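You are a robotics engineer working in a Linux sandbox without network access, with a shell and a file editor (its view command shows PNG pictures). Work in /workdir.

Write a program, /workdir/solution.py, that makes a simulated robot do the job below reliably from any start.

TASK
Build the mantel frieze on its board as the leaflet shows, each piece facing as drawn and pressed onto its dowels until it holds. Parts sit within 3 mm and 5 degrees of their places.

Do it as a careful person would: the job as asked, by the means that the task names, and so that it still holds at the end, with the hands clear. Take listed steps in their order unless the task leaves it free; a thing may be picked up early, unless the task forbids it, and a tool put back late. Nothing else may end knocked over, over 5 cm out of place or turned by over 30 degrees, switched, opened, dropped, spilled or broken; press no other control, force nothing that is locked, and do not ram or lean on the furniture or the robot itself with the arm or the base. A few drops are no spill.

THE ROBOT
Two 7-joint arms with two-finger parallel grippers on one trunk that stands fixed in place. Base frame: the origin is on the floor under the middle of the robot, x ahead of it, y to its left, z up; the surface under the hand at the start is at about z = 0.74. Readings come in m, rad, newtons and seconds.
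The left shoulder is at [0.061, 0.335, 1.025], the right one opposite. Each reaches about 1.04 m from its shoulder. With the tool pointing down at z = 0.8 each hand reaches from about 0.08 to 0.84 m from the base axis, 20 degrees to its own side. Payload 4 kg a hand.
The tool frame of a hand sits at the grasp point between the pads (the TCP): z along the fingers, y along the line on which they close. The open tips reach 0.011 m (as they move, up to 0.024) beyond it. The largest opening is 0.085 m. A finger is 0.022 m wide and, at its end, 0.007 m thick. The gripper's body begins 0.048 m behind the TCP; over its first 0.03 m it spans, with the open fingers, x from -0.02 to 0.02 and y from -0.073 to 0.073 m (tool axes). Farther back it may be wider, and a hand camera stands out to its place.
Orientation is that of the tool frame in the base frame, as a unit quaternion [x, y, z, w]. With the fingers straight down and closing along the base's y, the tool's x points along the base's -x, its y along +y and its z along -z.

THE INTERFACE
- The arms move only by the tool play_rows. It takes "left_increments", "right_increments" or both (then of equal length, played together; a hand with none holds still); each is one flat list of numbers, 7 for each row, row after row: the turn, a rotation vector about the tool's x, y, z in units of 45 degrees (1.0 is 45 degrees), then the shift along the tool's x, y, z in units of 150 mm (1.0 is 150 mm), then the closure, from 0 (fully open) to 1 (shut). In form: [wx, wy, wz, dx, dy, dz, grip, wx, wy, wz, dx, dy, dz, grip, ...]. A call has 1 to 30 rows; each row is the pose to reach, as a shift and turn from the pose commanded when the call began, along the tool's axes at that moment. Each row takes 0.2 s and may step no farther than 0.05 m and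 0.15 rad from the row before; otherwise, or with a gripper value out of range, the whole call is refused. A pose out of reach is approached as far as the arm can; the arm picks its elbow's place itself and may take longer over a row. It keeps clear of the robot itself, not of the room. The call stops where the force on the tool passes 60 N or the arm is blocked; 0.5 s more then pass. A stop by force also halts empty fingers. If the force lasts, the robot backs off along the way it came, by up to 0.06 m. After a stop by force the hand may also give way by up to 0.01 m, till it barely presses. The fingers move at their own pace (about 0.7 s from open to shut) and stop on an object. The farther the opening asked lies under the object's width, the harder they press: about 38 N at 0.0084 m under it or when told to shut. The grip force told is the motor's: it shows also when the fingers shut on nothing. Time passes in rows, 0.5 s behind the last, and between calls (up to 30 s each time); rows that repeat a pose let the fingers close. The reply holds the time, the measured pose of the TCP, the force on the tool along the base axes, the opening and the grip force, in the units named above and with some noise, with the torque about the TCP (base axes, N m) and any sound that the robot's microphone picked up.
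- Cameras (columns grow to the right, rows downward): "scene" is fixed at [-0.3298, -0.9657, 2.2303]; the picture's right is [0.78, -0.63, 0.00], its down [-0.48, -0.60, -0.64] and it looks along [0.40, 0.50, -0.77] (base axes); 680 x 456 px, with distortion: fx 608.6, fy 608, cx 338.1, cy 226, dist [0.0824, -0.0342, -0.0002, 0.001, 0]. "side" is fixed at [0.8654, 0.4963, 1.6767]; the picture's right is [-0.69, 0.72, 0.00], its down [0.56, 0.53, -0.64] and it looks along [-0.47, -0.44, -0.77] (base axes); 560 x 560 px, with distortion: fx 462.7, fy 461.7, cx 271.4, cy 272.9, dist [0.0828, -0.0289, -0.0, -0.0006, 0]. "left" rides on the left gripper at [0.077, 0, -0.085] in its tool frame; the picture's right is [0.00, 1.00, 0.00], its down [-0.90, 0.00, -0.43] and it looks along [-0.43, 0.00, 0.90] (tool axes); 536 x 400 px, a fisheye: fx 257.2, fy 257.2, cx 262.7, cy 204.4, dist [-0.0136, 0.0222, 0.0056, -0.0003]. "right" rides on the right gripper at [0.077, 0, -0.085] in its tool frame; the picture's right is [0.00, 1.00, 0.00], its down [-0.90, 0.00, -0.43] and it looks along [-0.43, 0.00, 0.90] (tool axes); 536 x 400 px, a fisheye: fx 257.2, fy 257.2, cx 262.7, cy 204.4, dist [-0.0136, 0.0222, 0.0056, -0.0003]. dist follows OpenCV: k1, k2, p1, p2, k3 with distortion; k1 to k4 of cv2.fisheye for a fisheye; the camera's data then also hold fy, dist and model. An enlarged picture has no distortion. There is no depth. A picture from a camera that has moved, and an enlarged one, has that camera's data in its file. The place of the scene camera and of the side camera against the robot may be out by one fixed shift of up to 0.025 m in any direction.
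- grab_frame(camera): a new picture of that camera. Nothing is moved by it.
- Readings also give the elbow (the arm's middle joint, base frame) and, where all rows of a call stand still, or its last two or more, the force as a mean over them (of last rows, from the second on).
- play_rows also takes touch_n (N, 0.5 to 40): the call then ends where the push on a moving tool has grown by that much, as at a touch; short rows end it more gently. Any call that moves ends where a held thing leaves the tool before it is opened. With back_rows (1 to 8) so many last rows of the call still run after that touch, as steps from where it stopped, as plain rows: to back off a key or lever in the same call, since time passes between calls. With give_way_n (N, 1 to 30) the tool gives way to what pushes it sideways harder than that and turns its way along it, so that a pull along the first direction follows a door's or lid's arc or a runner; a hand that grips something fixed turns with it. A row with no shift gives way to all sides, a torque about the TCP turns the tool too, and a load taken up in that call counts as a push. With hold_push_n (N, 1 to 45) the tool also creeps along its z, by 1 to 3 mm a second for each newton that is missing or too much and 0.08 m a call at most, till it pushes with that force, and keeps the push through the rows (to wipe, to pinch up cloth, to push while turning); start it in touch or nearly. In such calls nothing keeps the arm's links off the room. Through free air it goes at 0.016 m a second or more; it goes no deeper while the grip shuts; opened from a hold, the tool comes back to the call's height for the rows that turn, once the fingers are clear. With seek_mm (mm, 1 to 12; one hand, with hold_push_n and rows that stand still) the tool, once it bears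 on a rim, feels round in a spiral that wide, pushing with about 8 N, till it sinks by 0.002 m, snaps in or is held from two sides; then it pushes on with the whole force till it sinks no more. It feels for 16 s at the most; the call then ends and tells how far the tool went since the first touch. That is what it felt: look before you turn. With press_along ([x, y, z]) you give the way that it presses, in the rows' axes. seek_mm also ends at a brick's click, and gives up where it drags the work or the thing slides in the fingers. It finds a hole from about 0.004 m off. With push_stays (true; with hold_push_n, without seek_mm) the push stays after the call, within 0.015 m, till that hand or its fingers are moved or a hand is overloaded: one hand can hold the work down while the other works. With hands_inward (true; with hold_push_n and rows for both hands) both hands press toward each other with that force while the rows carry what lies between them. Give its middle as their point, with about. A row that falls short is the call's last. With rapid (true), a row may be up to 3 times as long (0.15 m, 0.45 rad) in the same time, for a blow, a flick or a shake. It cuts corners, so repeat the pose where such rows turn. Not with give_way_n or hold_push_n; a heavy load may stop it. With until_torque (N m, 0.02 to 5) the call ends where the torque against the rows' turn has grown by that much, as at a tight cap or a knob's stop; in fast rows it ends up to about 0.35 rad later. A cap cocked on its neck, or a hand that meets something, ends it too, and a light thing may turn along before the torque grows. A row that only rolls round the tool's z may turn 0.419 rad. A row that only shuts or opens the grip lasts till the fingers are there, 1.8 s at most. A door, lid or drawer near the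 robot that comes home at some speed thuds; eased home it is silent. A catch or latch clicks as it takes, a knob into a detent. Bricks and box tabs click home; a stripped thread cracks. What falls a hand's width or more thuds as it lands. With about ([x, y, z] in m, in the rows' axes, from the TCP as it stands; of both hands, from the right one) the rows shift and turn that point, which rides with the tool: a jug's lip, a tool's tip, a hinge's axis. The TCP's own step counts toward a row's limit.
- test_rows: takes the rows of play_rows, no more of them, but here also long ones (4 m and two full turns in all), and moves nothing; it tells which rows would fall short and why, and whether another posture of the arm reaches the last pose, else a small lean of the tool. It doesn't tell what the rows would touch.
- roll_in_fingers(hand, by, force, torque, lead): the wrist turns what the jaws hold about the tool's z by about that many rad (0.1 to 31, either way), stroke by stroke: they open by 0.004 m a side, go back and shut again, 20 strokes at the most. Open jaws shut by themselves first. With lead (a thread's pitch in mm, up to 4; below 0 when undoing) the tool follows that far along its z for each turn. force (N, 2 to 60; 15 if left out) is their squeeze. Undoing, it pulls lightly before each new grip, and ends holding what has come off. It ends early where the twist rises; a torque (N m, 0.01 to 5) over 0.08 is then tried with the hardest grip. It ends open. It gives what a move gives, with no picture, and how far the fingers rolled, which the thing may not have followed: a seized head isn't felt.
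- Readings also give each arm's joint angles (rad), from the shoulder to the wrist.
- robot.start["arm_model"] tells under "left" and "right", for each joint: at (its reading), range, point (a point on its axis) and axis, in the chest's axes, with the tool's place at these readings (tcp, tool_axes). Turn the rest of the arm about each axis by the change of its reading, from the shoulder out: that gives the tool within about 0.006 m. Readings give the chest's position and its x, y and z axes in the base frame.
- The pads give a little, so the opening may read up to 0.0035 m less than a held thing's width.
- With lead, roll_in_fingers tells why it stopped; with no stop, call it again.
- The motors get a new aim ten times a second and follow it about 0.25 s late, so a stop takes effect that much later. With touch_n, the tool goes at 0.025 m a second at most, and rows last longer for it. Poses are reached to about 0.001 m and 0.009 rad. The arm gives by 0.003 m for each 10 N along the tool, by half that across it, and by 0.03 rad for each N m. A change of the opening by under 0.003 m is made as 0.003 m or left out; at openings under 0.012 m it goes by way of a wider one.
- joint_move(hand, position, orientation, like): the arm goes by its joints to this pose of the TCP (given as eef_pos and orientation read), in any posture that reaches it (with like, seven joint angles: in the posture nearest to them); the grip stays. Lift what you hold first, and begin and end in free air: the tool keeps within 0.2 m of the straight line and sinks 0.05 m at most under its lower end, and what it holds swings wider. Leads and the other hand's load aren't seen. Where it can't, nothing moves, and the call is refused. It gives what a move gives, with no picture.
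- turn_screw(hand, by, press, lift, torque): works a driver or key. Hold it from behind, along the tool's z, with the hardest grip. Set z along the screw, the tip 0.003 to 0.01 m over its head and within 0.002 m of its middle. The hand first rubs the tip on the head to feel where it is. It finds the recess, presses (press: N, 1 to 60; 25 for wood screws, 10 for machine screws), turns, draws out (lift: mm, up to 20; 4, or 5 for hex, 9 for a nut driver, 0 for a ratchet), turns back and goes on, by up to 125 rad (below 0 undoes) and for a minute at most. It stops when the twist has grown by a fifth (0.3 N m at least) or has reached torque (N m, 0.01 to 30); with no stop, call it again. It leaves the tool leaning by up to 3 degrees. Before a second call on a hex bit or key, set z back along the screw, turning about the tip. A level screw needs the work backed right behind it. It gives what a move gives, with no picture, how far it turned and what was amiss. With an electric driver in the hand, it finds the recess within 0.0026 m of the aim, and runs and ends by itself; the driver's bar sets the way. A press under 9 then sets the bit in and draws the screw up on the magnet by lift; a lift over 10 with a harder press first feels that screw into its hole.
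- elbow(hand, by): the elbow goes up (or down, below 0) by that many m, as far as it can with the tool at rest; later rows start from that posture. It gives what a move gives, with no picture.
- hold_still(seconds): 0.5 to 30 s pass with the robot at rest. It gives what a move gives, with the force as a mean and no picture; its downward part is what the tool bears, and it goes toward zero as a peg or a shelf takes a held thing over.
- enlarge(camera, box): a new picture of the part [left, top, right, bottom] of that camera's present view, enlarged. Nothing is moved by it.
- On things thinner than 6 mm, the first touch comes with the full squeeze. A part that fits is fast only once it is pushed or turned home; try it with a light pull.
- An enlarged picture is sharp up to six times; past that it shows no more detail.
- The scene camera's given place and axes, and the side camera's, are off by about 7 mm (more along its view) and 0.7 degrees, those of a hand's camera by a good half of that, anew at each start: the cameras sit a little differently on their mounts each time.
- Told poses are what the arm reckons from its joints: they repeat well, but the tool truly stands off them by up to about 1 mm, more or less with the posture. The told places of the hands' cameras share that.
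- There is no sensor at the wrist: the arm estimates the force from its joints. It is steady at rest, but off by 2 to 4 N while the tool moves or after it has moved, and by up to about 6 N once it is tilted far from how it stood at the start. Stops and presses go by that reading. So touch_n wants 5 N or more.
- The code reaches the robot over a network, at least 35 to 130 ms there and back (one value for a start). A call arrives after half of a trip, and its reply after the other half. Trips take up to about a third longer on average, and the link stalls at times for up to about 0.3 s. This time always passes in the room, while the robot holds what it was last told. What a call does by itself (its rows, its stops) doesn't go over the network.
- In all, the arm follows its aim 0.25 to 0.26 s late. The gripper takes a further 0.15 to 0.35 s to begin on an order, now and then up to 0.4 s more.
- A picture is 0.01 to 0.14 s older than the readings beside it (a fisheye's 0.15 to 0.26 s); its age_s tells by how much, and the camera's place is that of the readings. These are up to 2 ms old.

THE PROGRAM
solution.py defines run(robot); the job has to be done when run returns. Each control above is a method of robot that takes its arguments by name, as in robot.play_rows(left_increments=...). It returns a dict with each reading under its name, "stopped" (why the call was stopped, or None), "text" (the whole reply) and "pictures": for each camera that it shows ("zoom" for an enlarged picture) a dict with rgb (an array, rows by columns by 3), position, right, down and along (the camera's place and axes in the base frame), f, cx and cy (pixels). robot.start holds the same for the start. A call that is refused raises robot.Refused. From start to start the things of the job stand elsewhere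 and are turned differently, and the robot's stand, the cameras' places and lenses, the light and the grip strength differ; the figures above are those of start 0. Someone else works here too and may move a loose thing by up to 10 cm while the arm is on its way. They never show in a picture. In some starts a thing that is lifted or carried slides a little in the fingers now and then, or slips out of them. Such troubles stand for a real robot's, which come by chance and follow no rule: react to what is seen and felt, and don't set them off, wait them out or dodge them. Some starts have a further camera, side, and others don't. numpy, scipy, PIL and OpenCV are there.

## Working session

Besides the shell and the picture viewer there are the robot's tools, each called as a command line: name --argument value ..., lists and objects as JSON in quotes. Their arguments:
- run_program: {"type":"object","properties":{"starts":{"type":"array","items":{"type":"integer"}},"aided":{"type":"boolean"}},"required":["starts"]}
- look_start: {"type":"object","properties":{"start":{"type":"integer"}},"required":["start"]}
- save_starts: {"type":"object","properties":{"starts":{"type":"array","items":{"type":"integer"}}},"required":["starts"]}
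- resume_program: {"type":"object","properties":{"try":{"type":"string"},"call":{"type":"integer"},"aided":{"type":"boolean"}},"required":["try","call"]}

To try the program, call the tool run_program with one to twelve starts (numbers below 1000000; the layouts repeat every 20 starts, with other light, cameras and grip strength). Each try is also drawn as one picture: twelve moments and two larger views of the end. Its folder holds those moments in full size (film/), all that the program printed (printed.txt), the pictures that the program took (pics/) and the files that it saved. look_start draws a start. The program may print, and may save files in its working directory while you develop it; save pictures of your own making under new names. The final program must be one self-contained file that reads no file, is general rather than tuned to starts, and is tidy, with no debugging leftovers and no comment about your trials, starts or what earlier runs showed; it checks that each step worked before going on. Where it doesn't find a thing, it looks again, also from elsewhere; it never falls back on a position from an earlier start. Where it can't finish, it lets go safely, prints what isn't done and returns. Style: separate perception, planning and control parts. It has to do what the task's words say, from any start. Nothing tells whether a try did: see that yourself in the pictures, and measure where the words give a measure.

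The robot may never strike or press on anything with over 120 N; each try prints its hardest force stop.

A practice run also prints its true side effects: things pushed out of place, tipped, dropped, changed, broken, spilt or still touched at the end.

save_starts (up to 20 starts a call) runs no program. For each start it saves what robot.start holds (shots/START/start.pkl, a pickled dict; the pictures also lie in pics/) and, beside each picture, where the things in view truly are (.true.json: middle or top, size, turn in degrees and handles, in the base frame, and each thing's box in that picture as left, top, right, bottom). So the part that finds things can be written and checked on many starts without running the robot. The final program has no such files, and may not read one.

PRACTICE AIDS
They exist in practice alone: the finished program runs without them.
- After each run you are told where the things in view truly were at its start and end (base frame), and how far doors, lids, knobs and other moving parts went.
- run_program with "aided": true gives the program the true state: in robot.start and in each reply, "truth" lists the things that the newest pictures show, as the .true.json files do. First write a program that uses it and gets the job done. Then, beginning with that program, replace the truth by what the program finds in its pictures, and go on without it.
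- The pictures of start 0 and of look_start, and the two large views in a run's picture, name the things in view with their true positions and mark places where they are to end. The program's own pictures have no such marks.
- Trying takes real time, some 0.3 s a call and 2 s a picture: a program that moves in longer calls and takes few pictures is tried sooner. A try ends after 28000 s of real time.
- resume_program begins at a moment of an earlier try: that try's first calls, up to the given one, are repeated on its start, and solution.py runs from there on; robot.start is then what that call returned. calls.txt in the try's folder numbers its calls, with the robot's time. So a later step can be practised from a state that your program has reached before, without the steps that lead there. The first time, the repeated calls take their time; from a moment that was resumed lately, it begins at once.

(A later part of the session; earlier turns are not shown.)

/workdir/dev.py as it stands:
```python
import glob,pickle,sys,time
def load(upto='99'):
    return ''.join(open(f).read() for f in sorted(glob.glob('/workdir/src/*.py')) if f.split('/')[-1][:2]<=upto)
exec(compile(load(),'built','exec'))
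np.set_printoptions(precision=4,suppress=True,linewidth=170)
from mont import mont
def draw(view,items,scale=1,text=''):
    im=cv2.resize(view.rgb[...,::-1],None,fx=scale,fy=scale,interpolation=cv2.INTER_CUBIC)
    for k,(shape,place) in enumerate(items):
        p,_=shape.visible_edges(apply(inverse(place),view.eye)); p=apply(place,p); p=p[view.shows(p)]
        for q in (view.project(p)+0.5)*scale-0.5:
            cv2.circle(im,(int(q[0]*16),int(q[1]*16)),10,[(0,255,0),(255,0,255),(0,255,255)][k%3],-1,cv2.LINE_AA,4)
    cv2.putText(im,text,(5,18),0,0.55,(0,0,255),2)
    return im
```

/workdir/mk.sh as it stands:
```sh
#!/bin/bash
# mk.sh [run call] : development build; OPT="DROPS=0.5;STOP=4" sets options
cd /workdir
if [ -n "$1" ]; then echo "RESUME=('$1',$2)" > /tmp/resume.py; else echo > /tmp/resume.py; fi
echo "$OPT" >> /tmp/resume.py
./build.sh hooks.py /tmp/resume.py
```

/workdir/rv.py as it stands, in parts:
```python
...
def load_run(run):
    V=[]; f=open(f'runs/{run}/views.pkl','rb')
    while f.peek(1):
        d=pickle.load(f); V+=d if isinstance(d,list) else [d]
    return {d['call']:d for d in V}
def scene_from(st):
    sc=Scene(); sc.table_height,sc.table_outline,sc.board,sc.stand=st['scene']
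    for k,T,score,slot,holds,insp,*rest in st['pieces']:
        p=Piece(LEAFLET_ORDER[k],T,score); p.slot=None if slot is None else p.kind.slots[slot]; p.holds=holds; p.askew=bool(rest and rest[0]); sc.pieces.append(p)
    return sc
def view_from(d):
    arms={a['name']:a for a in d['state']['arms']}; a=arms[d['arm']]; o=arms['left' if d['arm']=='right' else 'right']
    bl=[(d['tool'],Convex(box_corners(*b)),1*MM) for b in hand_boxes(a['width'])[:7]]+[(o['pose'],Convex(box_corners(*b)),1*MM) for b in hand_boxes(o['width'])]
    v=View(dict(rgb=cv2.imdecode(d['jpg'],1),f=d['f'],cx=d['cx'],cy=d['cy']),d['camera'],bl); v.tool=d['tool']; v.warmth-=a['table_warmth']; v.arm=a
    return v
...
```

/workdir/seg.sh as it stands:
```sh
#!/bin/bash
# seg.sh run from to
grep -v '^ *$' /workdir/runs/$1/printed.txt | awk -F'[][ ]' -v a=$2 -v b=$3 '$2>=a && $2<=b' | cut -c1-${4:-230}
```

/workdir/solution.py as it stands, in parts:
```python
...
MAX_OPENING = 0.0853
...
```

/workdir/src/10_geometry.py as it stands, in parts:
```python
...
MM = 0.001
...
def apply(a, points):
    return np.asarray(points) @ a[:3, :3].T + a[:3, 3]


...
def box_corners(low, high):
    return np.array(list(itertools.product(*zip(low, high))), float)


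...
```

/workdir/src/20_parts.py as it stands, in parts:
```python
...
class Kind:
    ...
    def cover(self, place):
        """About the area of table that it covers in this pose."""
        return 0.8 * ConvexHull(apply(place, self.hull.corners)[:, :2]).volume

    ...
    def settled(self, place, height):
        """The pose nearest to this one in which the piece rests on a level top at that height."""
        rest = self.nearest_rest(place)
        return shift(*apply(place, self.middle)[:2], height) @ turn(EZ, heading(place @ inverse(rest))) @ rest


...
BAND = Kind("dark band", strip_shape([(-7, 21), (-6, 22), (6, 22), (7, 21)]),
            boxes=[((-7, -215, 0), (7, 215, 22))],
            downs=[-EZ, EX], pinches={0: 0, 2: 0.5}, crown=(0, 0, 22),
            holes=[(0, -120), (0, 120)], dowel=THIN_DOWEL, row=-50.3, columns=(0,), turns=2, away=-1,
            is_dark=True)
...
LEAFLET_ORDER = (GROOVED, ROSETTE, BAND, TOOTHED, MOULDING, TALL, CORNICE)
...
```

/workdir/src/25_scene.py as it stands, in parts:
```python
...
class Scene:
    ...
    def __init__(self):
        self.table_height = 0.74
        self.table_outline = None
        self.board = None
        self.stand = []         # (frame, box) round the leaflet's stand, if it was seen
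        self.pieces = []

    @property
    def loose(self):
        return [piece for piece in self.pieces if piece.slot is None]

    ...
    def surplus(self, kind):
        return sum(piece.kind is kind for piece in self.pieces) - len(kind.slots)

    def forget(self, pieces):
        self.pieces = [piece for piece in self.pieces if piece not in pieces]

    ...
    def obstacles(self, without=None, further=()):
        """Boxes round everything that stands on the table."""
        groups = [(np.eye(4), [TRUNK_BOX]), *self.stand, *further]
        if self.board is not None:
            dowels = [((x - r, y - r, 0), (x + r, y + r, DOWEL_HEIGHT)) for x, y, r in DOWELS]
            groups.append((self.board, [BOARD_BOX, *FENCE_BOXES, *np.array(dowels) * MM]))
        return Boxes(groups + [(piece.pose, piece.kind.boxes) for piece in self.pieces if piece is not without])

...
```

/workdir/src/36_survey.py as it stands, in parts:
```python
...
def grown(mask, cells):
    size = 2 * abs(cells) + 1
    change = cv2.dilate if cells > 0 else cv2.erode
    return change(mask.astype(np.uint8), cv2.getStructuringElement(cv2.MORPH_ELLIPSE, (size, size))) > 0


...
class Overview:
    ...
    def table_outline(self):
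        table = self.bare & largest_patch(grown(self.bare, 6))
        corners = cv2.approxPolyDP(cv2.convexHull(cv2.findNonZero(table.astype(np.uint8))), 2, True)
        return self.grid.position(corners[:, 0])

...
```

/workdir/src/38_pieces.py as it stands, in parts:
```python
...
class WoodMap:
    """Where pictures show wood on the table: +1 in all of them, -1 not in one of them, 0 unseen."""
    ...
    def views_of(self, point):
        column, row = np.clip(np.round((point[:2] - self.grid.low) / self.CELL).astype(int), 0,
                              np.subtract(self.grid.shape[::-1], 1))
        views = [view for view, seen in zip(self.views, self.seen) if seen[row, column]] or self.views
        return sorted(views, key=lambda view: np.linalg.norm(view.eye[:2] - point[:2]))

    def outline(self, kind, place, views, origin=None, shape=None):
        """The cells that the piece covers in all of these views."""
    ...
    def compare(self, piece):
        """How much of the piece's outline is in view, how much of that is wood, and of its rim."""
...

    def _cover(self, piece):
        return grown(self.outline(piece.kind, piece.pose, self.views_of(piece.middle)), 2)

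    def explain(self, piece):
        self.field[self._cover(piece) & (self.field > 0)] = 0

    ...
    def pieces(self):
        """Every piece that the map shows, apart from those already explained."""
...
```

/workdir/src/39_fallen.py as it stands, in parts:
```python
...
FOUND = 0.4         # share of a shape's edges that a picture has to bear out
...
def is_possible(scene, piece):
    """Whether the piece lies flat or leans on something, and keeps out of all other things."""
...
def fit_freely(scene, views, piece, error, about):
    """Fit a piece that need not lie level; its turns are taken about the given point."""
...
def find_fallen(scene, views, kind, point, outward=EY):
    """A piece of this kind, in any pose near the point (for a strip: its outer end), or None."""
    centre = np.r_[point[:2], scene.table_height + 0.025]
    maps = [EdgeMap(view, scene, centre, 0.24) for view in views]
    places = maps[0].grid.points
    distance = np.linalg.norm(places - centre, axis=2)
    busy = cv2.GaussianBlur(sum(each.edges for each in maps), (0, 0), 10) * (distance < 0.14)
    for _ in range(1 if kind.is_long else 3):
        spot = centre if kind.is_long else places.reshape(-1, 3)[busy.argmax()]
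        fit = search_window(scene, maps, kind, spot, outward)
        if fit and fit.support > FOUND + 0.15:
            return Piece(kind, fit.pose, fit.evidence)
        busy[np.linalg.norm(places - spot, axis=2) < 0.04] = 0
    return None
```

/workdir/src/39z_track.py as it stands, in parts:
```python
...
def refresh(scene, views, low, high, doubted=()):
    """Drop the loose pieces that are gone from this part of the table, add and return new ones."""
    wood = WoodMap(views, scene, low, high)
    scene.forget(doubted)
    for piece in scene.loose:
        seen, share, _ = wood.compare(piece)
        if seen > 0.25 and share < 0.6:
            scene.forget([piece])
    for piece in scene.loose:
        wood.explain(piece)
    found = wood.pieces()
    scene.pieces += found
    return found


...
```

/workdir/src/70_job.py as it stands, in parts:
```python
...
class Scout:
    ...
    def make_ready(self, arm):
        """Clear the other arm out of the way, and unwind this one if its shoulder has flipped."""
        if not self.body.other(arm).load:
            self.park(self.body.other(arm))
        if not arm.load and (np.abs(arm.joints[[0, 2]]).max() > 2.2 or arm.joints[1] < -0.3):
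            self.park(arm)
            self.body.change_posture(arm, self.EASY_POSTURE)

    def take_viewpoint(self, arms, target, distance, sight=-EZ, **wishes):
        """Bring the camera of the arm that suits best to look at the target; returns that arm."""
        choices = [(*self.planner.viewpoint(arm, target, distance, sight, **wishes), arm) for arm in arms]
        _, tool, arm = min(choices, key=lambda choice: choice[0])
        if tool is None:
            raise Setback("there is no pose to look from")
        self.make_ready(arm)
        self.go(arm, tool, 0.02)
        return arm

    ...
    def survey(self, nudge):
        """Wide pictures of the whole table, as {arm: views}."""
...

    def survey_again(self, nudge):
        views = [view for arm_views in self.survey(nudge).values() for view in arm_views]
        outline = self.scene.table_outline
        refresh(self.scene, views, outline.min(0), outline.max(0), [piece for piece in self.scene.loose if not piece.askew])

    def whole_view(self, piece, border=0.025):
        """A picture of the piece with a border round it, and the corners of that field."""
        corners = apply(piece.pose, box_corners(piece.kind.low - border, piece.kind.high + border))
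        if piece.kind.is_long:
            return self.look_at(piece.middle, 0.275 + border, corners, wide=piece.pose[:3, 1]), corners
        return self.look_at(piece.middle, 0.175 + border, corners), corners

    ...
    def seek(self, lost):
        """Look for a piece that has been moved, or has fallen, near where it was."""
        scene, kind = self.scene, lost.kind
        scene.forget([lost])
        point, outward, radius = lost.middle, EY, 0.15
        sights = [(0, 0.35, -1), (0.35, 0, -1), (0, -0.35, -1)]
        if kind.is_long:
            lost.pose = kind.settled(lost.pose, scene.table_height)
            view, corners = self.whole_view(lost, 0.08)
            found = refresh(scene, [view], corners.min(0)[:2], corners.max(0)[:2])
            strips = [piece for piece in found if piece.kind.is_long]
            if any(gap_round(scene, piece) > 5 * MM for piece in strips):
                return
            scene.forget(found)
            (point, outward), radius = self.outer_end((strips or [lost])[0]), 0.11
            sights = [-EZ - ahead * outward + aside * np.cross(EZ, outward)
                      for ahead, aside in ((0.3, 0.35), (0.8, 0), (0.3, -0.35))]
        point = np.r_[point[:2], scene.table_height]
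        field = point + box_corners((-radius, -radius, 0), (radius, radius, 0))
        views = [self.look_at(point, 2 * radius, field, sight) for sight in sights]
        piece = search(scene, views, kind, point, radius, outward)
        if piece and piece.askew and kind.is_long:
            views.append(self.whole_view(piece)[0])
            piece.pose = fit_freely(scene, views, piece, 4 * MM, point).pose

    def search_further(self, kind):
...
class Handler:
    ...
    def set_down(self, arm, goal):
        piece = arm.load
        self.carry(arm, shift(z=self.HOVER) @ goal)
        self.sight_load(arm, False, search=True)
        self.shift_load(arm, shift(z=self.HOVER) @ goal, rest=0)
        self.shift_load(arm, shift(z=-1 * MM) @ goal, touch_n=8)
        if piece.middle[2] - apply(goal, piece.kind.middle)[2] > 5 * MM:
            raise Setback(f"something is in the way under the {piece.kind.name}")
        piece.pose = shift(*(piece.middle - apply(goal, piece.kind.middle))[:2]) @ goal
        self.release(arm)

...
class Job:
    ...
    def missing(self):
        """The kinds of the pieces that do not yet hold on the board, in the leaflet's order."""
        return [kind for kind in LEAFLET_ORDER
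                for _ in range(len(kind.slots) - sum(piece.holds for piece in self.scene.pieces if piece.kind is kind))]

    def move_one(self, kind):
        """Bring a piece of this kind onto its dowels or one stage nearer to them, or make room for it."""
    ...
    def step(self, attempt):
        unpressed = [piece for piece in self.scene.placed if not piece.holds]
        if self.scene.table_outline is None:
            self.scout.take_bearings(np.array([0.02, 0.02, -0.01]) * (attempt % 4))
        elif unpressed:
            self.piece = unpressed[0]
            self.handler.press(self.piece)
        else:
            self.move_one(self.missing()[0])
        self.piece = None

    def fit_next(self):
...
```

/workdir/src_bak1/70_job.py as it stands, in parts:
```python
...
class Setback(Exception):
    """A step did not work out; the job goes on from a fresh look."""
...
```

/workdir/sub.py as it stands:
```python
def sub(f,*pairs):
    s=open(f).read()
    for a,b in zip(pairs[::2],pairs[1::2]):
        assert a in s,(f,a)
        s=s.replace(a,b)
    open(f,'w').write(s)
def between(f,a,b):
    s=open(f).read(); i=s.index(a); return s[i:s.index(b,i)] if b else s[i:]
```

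View /workdir/v/a.png

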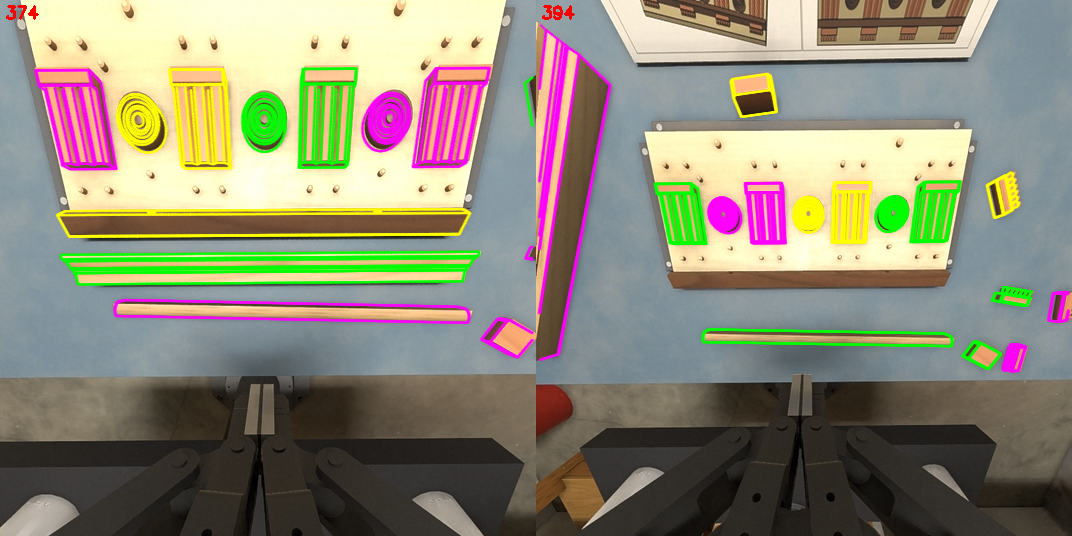

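```bash
cd /workdir; cat > t25.py <<'EOF'
from rv import *
R=load_run('025_start15'); d=R[394]; v=view_from(d); sc=scene_from(d['state'])
w=WoodMap([v],sc,(0.3,-0.4),(0.8,0.4))
for p in sc.loose: print(p.kind.name,p.middle,w.compare(p))
im=np.clip(v.warmth*200+60,0,255).astype(np.uint8)
a=cv2.resize(im[260:400,130:480],None,fx=3,fy=3); b=cv2.resize(v.rgb[260:400,130:480,::-1],None,fx=3,fy=3)
cv2.imwrite('v/a.png',np.vstack([np.dstack([a]*3),b]))
print(v.warmth[325:352,250].round(2)); print(v.rgb[325:352,250].T)
EOF
python3 t25.py
```

```text
rounded moulding [ 0.4154 -0.0831  0.7534] (np.float64(1.0), np.float64(0.7793143747565251), np.float64(0.0005047955577990914))
tall block [ 0.7015 -0.5387  0.7474] (np.float64(0.0), np.float64(0.0), np.float64(0.0))
tall block [ 0.5973 -0.5083  0.7474] (np.float64(0.0), np.float64(0.0), np.float64(0.0))
tall block [ 0.377  -0.3721  0.7474] (np.float64(0.9989440337909187), np.float64(0.8995771670190275), np.float64(0.04411764705882353))
toothed strip [ 0.4657 -0.4906  0.7484] (np.float64(0.0), np.float64(0.0), np.float64(0.0))
toothed strip [ 0.6292 -0.3392  0.7484] (np.float64(1.0), np.float64(0.8345323741007195), np.float64(0.08068459657701711))
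toothed strip [ 0.4837 -0.3968  0.7484] (np.float64(0.7878577637810935), np.float64(0.7922077922077922), np.float64(0.0))
toothed strip [ 0.3708 -0.4301  0.7484] (np.float64(0.0), np.float64(0.0), np.float64(0.0))
tall block [0.7342 0.0158 0.7574] (np.float64(0.9989189189189189), np.float64(0.8896103896103896), np.float64(0.0))
cornice [0.5785 0.327  0.7664] (np.float64(0.7876696917422935), np.float64(0.9709579127785184), np.float64(0.0))
[-0.02 -0.01 -0.01 -0.    0.02  0.09  0.24  0.46  0.64  0.67  0.6   0.59  0.63  0.65  0.66  0.64  0.56  0.41  0.19  0.05 -0.   -0.02 -0.02 -0.03 -0.03 -0.02 -0.02]
[[120 121 116 113 109 116 101  89 100 110 198 224 211 210 200 186 172 120  94  94  91  92  93  91  90  91  93]
 [132 133 128 123 119 122  97  75  79  84 164 185 172 171 162 150 144 106  95 101  99 102 104 102  99 100 102]
 [138 139 133 129 124 122  90  57  55  52 124 138 122 120 113 103 106  87  91 105 105 106 108 107 105 106 107]]
```

View /workdir/v/a.png

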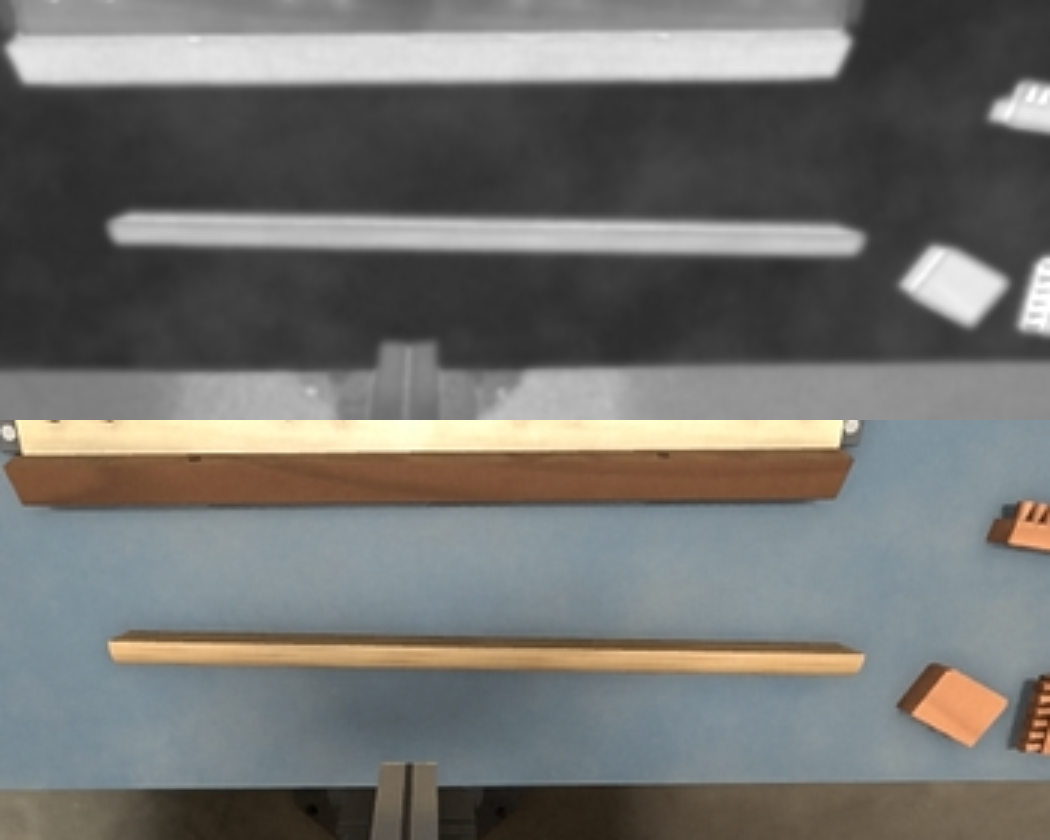

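```bash
cd /workdir; cat > t25.py <<'EOF'
from rv import *
R=load_run('025_start15'); d=R[394]; v=view_from(d); sc=scene_from(d['state'])
st=scene_from(pickle.load(open('runs/025_start15/state390.pkl','rb')))
b=[p for p in st.loose if p.kind is BAND][0]; P=BAND.settled(b.pose,sc.table_height)
c=apply(P,box_corners(BAND.low-0.08,BAND.high+0.08)); print(c.min(0),c.max(0))
w=WoodMap([v],sc,c.min(0)[:2],c.max(0)[:2])
for p in sc.loose: print(p.kind.name,p.middle,np.array(w.compare(p)))
EOF
python3 t25.py; ./seg.sh 025_start15 429 700 250 | head -70
```

```text
[ 0.4219 -0.3456  0.6604] [0.6056 0.245  0.8344]
rounded moulding [ 0.4154 -0.0831  0.7534] [0.3099 0.4288 0.    ]
tall block [ 0.7015 -0.5387  0.7474] [0. 0. 0.]
tall block [ 0.5973 -0.5083  0.7474] [0. 0. 0.]
tall block [ 0.377  -0.3721  0.7474] [0. 0. 0.]
toothed strip [ 0.4657 -0.4906  0.7484] [0. 0. 0.]
toothed strip [ 0.6292 -0.3392  0.7484] [0.0384 0.     0.    ]
toothed strip [ 0.4837 -0.3968  0.7484] [0. 0. 0.]
toothed strip [ 0.3708 -0.4301  0.7484] [0. 0. 0.]
tall block [0.7342 0.0158 0.7574] [0. 0. 0.]
cornice [0.5785 0.327  0.7664] [0. 0. 0.]
[429 949s 464]   held 0.79 slide -0.7 0.4 -2.5 0.1 -1.3 -0.0 | at -130.5 -28.4 21.0 -1.3 0.4 -0.2 | 
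[431 951s 466]    ! stopped in row 3 (right hand): touch None
[431 951s 466] SETBACK something is in the way under the dark band
[434 956s 469]    ! stopped in row 5 (right hand): touch None
[434 956s 469]   release 
[441 971s 476] refresh [0, 0, 0, 4, 0, 4, 2] corn0(0.421,-0.071,180) 1.11
[441 971s 476] == checkpoint dark band
[446 985s 482] refresh [0, 0, 0, 4, 0, 4, 2] corn0(0.420,-0.073,180) 0.99
[448 990s 484] profile roun0(0.427,-0.070,-1) 0.99
[474 1068s 530] refresh [0, 0, 0, 4, 0, 3, 2] corn0(0.420,-0.061,180) 0.93, corn0(0.578,0.327,60) 0.82, tall1(0.701,-0.539,-87) 0.19, tall1(0.377,-0.372,-27) 0.14, toot0(0.466,-0.491,100) 0.13, toot0(0.483,-0.397,171) 0.19, toot0(0.629,-0.339,118) 0.
[477 1087s 537] refresh [0, 0, 0, 4, 0, 3, 2] corn0(0.420,-0.073,180) 1.07
[479 1093s 540] profile corn0(0.419,-0.072,-180) 1.07
[482 1102s 544] refresh [0, 0, 0, 4, 0, 3, 2] corn0(0.579,0.327,60) 1.70
[486 1115s 550] profile corn0(0.578,0.327,60) 1.70
[492 1135s 557] refresh [0, 0, 0, 4, 0, 3, 2] 
[499 1148s 574]   window [ 0.6496 -0.2657  0.7654] 0.15 -0.016 522.1 -90.2 800.4 -31.1 127.7 11.2
[499 1148s 574] SEARCH [495, 497, 499] 2 (0.65, -0.266, 0.74) (-0.0, -1.0, -0.0) -> None
[503 1170s 582] refresh [0, 0, 0, 4, 0, 3, 2] 
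[512 1190s 602]   window [ 0.5496 -0.2657  0.7654] None
[512 1190s 602] SEARCH [508, 510, 512] 2 (0.55, -0.266, 0.74) (-0.0, -1.0, -0.0) -> None
[517 1216s 611] refresh [0, 0, 0, 4, 0, 3, 2] 
[526 1235s 631]   window [ 0.4496 -0.2656  0.7654] 0.68 0.118 398.3 -80.8 776.7 6.7 89.2 5.9
[526 1235s 631] SEARCH [522, 524, 526] 2 (0.45, -0.266, 0.74) (-0.0, -1.0, -0.0) -> dark1(0.409,-0.081,-1) 0.12 ASKEW z0.777 up[-0.99  0.14  0.01]
[531 1259s 638] HANDOVER dark1(0.410,-0.078,-1) 0.12 ASKEW z0.716 up[-0.99 -0.13  0.  ] None
[536 1271s 644] refresh [0, 0, 2, 5, 0, 3, 1] dark0(0.430,-0.062,180) 1.00, toot2(0.414,0.110,-1) 0.16
[538 1277s 647] profile dark0(0.429,-0.062,-180) 1.00
[538 1277s 647] ASIDE dark0(0.429,-0.062,-180) 1.00 ('right', array([ 0.639, -0.438,  0.74 ]), 150)
[541 1283s 650] track True 0.55 -0.1 0.0 0.1 0.1 -0.0 -0.3
[543 1286s 651]    ! stopped in row 6 (right hand): touch None
[543 1286s 651] SETBACK the fingers met something on their way to the dark band
[548 1299s 657] refresh [0, 0, 2, 5, 0, 3, 1] dark0(0.430,-0.060,-0) 0.71
[557 1319s 677]   window [ 0.4295 -0.2753  0.7654] 0.73 0.606 428.0 -60.7 740.2 0.0 -0.2 -0.2
[557 1319s 677] SEARCH [553, 555, 557] 2 (0.43, -0.275, 0.74) (-0.0, -1.0, 0.0) -> dark0(0.428,-0.061,180) 0.61
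[557 1319s 677] == checkpoint dark band
[562 1344s 686] refresh [0, 0, 1, 5, 0, 3, 1] 
[575 1386s 715]   window [ 0.4077 -0.2933  0.7654] 0.54 0.403 411.6 -83.1 742.4 -0.4 -0.0 -0.6
[575 1386s 715] SEARCH [567, 571, 575] 2 (0.408, -0.293, 0.74) (-0.01, -1.0, -0.0) -> None
[580 1413s 725] refresh [0, 0, 0, 5, 0, 3, 2] corn0(0.420,-0.073,180) 0.88
[584 1425s 730] profile corn0(0.420,-0.073,180) 0.88
[610 1503s 774] refresh [0, 0, 0, 4, 0, 3, 2] corn0(0.578,0.327,60) 0.82, corn0(0.420,-0.060,180) 0.96, tall1(0.701,-0.539,-88) 0.20, tall1(0.377,-0.372,-26) 0.12, toot0(0.466,-0.490,100) 0.15, toot0(0.483,-0.397,171) 0.18, toot0(0.629,-0.339,119) 0.
[613 1521s 781] refresh [0, 0, 0, 4, 0, 3, 2] corn0(0.420,-0.073,180) 1.04
[615 1527s 784] profile corn0(0.419,-0.072,-180) 1.04
[618 1536s 788] refresh [0, 0, 0, 4, 0, 3, 2] corn0(0.579,0.327,60) 1.74
[622 1549s 794] profile corn0(0.579,0.327,60) 1.74
[628 1569s 802] refresh [0, 0, 0, 4, 0, 3, 2] 
[635 1582s 821]   window [ 0.6496 -0.2657  0.7654] None
[635 1582s 821] SEARCH [631, 633, 635] 2 (0.65, -0.266, 0.74) (-0.0, -1.0, -0.0) -> None
[639 1607s 830] refresh [0, 0, 0, 4, 0, 3, 2] 
[648 1626s 853]   window [ 0.5496 -0.2657  0.7654] None
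[648 1626s 853] SEARCH [644, 646, 648] 2 (0.55, -0.266, 0.74) (-0.0, -1.0, -0.0) -> None
[653 1653s 863] refresh [0, 0, 0, 4, 0, 3, 2] 
[662 1673s 888]   window [ 0.4496 -0.2656  0.7654] 0.60 0.098 400.0 -80.7 769.3 4.2 104.0 4.4
[662 1673s 888] SEARCH [658, 660, 662] 2 (0.45, -0.266, 0.74) (-0.0, -1.0, -0.0) -> dark1(0.411,-0.081,1) 0.10 ASKEW z0.767 up[-0.97  0.09 -0.24]
[667 1700s 896] HANDOVER dark1(0.412,-0.080,-0) 0.10 ASKEW z0.764 up[-0.98  0.09 -0.16] None
[672 1713s 901] refresh [0, 0, 1, 4, 0, 3, 1] 
[672 1713s 901] SETBACK there is no way to bring the dark band to its place
[677 1727s 907] refresh [0, 0, 0, 4, 0, 3, 2] corn0(0.420,-0.073,180) 1.18
[677 1727s 907] == checkpoint dark band
[682 1740s 913] refresh [0, 0, 0, 4, 0, 3, 2] corn0(0.420,-0.073,180) 1.02
[684 1746s 916] profile roun0(0.427,-0.071,-1) 1.02
```

```bash
cd /workdir; cat sub.py; cat > ed1.py <<'EOF'
from sub import *
sub('src/38_pieces.py','''    def _cover(self, piece):''','''    def lacks(self, piece):
        """Whether the pictures show bare table where the core of this piece should be."""
        core = grown(self.outline(piece.kind, piece.pose, self.views_of(piece.middle)), -2)
        seen = self.field[core & (self.field != 0)]
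        return len(seen) * self.CELL ** 2 > 0.12 * piece.kind.cover(piece.pose) and np.mean(seen > 0) < 0.7

    def _cover(self, piece):''')
sub('src/39z_track.py','''    for piece in scene.loose:
        seen, share, _ = wood.compare(piece)
        if seen > 0.25 and share < 0.6:
            scene.forget([piece])
    for piece in scene.loose:
        wood.explain(piece)
    found = wood.pieces()
    scene.pieces += found
    return found
''','''    gone = [piece for piece in scene.loose if wood.lacks(piece)]
    scene.forget(gone)
    for piece in scene.loose:
        wood.explain(piece)
    found = wood.pieces()
    scene.pieces += found
    scene.is_stale |= any(scene.surplus(piece.kind) < 0 for piece in gone)
    return found
''')
sub('src/25_scene.py','''        self.pieces = []

''','''        self.pieces = []
        self.blocked = []       # (frame, boxes) where a load has met something unknown
        self.is_stale = False   # something has moved, and it is not known where to

''')
sub('src/25_scene.py','''*self.stand, *further]''','''*self.stand, *self.blocked, *further]''')
sub('src/70_job.py','''[piece for piece in self.scene.loose if not piece.askew])
''','''[piece for piece in self.scene.loose if not piece.askew])
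        self.scene.blocked, self.scene.is_stale = [], False
''')
sub('src/70_job.py','''            raise Setback(f"something is in the way under the {piece.kind.name}")
''','''            self.scene.blocked.append((goal, piece.kind.boxes))
            self.scene.is_stale = True
            raise Setback(f"something is in the way under the {piece.kind.name}")
''')
sub('src/70_job.py','''        else:
            self.move_one(self.missing()[0])
''','''        elif self.scene.is_stale:
            self.scout.survey_again((0, 0, 0))
        else:
            self.move_one(self.missing()[0])
''')
sub('src/70_job.py','''            piece.pose = fit_freely(scene, views, piece, 4 * MM, point).pose
''','''            refined = fit_freely(scene, views, piece, 4 * MM, point).pose
            piece.pose = refined if is_possible(scene, piece, refined) else piece.pose
''')
sub('src/39_fallen.py','''        if fit and fit.support > FOUND + 0.15:''','''        if fit and fit.support > FOUND + 0.15 and fit.evidence > 0.2 * kind.is_long:''')
EOF
python3 ed1.py; grep -n "is_possible\|gap_round\|off_rest" src/*.py t*.py hooks.py | cut -c1-170
```

```text
def sub(f,*pairs):
    s=open(f).read()
    for a,b in zip(pairs[::2],pairs[1::2]):
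        assert a in s,(f,a)
        s=s.replace(a,b)
    open(f,'w').write(s)
def between(f,a,b):
    s=open(f).read(); i=s.index(a); return s[i:s.index(b,i)] if b else s[i:]
src/39_fallen.py:93:def gap_round(scene, piece):
src/39_fallen.py:99:def off_rest(scene, piece):
src/39_fallen.py:105:def is_possible(scene, piece):
src/39_fallen.py:111:            and (off_rest(scene, piece) < 5 * MM or gap_round(scene, piece) < LEANING)
src/39_fallen.py:152:        if off_rest(scene, piece) < 12 * MM:
src/39_fallen.py:156:        if is_possible(scene, Piece(kind, fit.pose)):
src/39z_track.py:23:        doubtful = [piece for piece in found if piece.kind is not kind or gap_round(scene, piece) < 8 * MM]
src/39z_track.py:29:        piece.askew = gap_round(scene, piece) < LEANING and off_rest(scene, piece) > 2 * MM
src/70_job.py:153:            if any(gap_round(scene, piece) > 5 * MM for piece in strips):
src/70_job.py:166:            piece.pose = refined if is_possible(scene, piece, refined) else piece.pose
t15.py:8:        r=old(*a); L.append((round(profile_merit(r),2),round(r.support,2),tw(r.pose),is_possible(sc,Piece(MOULDING,r.pose)))); return r
t17.py:10:            if gap_round(sc,p)>0.009: break
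t19.py:7:        r=o(*a); L.append((f'{profile_merit(r):.2f} {r.support:.2f}',tw(r.pose),'from',tw(a[2].pose),bool(is_possible(sc,Piece(kind,r.pose))))); return r
t8.py:9:    r=old(*a); print(f'{time.time()-t:.1f} {r.support:.2f} {r.evidence:.3f}',tw(r.pose),'from',tw(a[2].pose),is_possible(sc,Piece(kind,r.pose))); return r
```

```bash
cd /workdir; cat > ed1.py <<'EOF'
from sub import *
sub('src/70_job.py','''            refined = fit_freely(scene, views, piece, 4 * MM, point).pose
            piece.pose = refined if is_possible(scene, piece, refined) else piece.pose
''','''            rough, piece.pose = piece.pose, fit_freely(scene, views, piece, 4 * MM, point).pose
            if not is_possible(scene, piece):
                piece.pose = rough
''')
sub('src/70_job.py',between('src/70_job.py','    def survey_again','    def whole_view'),'''    def survey_again(self, nudge):
        scene, views = self.scene, [view for arm_views in self.survey(nudge).values() for view in arm_views]
        doubted = [piece for piece in scene.loose if scene.surplus(piece.kind) > 0]
        refresh(scene, views, scene.table_outline.min(0), scene.table_outline.max(0), doubted)
        scene.blocked, scene.is_stale = [], False

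''')
EOF
python3 ed1.py; cat > t25.py <<'EOF'
from rv import *
R=load_run('025_start15'); calls=[c for c in R if 448<c<=474]; print(calls)
V=[view_from(R[c]) for c in calls]; sc=scene_from(R[474]['state'])
w=WoodMap(V,sc,sc.table_outline.min(0),sc.table_outline.max(0))
for p in sc.loose: print(p.kind.name,p.middle,np.array(w.compare(p)),w.lacks(p))
im=((w.field+1)*127).astype(np.uint8); cv2.imwrite('v/a.png',im.T[::-1,::-1])
EOF
python3 t25.py
```

```text
[452, 456, 459, 461, 465, 469, 472, 474]
tall block [ 0.7015 -0.5387  0.7474] [0.9988 0.9148 0.    ] False
tall block [ 0.5973 -0.5083  0.7474] [0.7405 0.812  0.    ] False
tall block [ 0.377  -0.3721  0.7474] [1.     0.8386 0.    ] False
toothed strip [ 0.4657 -0.4906  0.7484] [1.     0.8964 0.0531] False
toothed strip [ 0.6292 -0.3392  0.7484] [0.9934 0.7341 0.    ] False
toothed strip [ 0.4837 -0.3968  0.7484] [0.9963 0.7169 0.    ] False
toothed strip [ 0.3708 -0.4301  0.7484] [1.     0.8086 0.    ] False
tall block [0.7342 0.0158 0.7574] [0.9944 0.8282 0.    ] False
cornice [0.5785 0.327  0.7664] [0.9998 0.878  0.0019] False
rounded moulding [ 0.4274 -0.0704  0.7534] [0.9997 0.8501 0.4727] False
```

View /workdir/v/a.png

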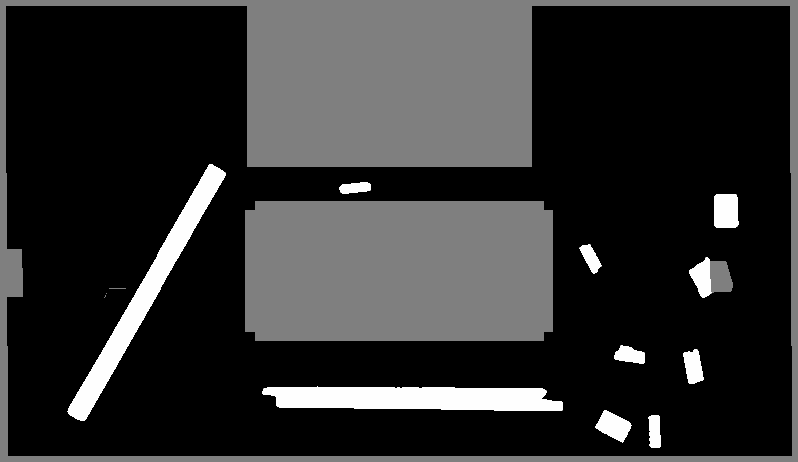

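```bash
cd /workdir; cat > t25.py <<'EOF'
from rv import *
ims=[]
for run in ['023_start6','023_start9','023_start13','024_start14','024_start15','024_start16']:
    R=load_run(run); calls=sorted(R)[:8]
    last=R[sorted(R)[19]]; sc=scene_from(last['state'])
    V=[view_from(R[c]) for c in calls]
    w=WoodMap(V,sc,(0.3,-0.62),(1.05,0.62))
    im=(np.minimum(w.seen.sum(0),3)*60).astype(np.uint8); im=np.dstack([im]*3); im[w.field>0]=(0,0,255)
    ims.append(np.ascontiguousarray(im.transpose(1,0,2)[::-1,::-1])); print(run,[round(v.arm['width'],3) for v in V],[sum(p.kind is k for p in sc.loose) for k in LEAFLET_ORDER])
cv2.imwrite('v/a.png',cv2.resize(np.vstack([np.hstack(ims[:3]),np.hstack(ims[3:])]),None,fx=0.55,fy=0.55,interpolation=cv2.INTER_AREA))
EOF
python3 t25.py
```

```text
023_start6 [0.085, 0.085, 0.085, 0.085, 0.085, 0.085, 0.085, 0.085] [4, 3, 2, 4, 0, 4, 1]
023_start9 [0.085, 0.085, 0.085, 0.085, 0.085, 0.085, 0.085, 0.085] [3, 3, 2, 4, 1, 4, 0]
023_start13 [0.085, 0.085, 0.085, 0.085, 0.085, 0.085, 0.085, 0.085] [4, 3, 1, 4, 1, 4, 1]
024_start14 [0.085, 0.085, 0.085, 0.085, 0.085, 0.085, 0.085, 0.085] [3, 3, 1, 4, 1, 5, 1]
024_start15 [0.085, 0.085, 0.085, 0.085, 0.085, 0.085, 0.085, 0.085] [4, 3, 1, 4, 1, 4, 1]
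024_start16 [0.085, 0.085, 0.085, 0.085, 0.085, 0.085, 0.085, 0.085] [3, 3, 2, 4, 0, 4, 1]
```

View /workdir/v/a.png

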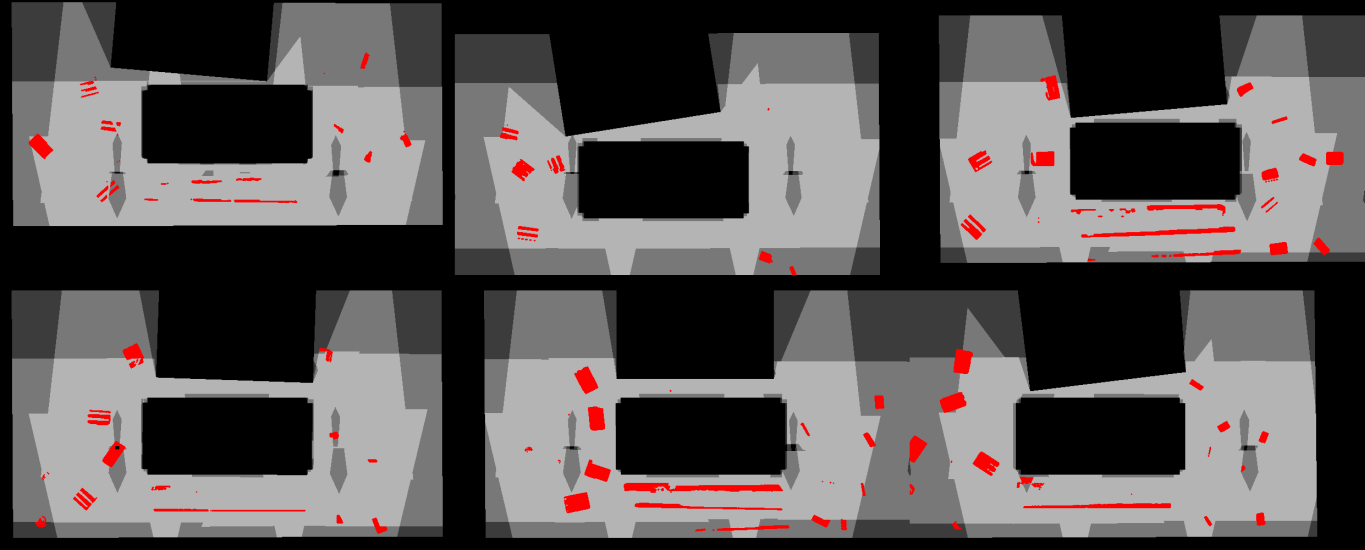

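```bash
cd /workdir; cat > ed1.py <<'EOF'
from sub import *
sub('src/70_job.py','''            self.make_ready(arm)
            for x, y, yaw, pitch in self.SURVEY:''','''            self.make_ready(arm)
            arm.opening = MAX_OPENING       # shut fingers would hide the middle of the picture
            for x, y, yaw, pitch in self.SURVEY:''')
EOF
python3 ed1.py; ./mk.sh; tail -3 solution.py
```

```text
    import resource; log(resource.getrusage(0).ru_maxrss//1000,'MB END',sum(p.holds for p in JOB.scene.pieces),'hold;',SETBACKS,'slides',SLIDES,'stuck',STUCK)
```

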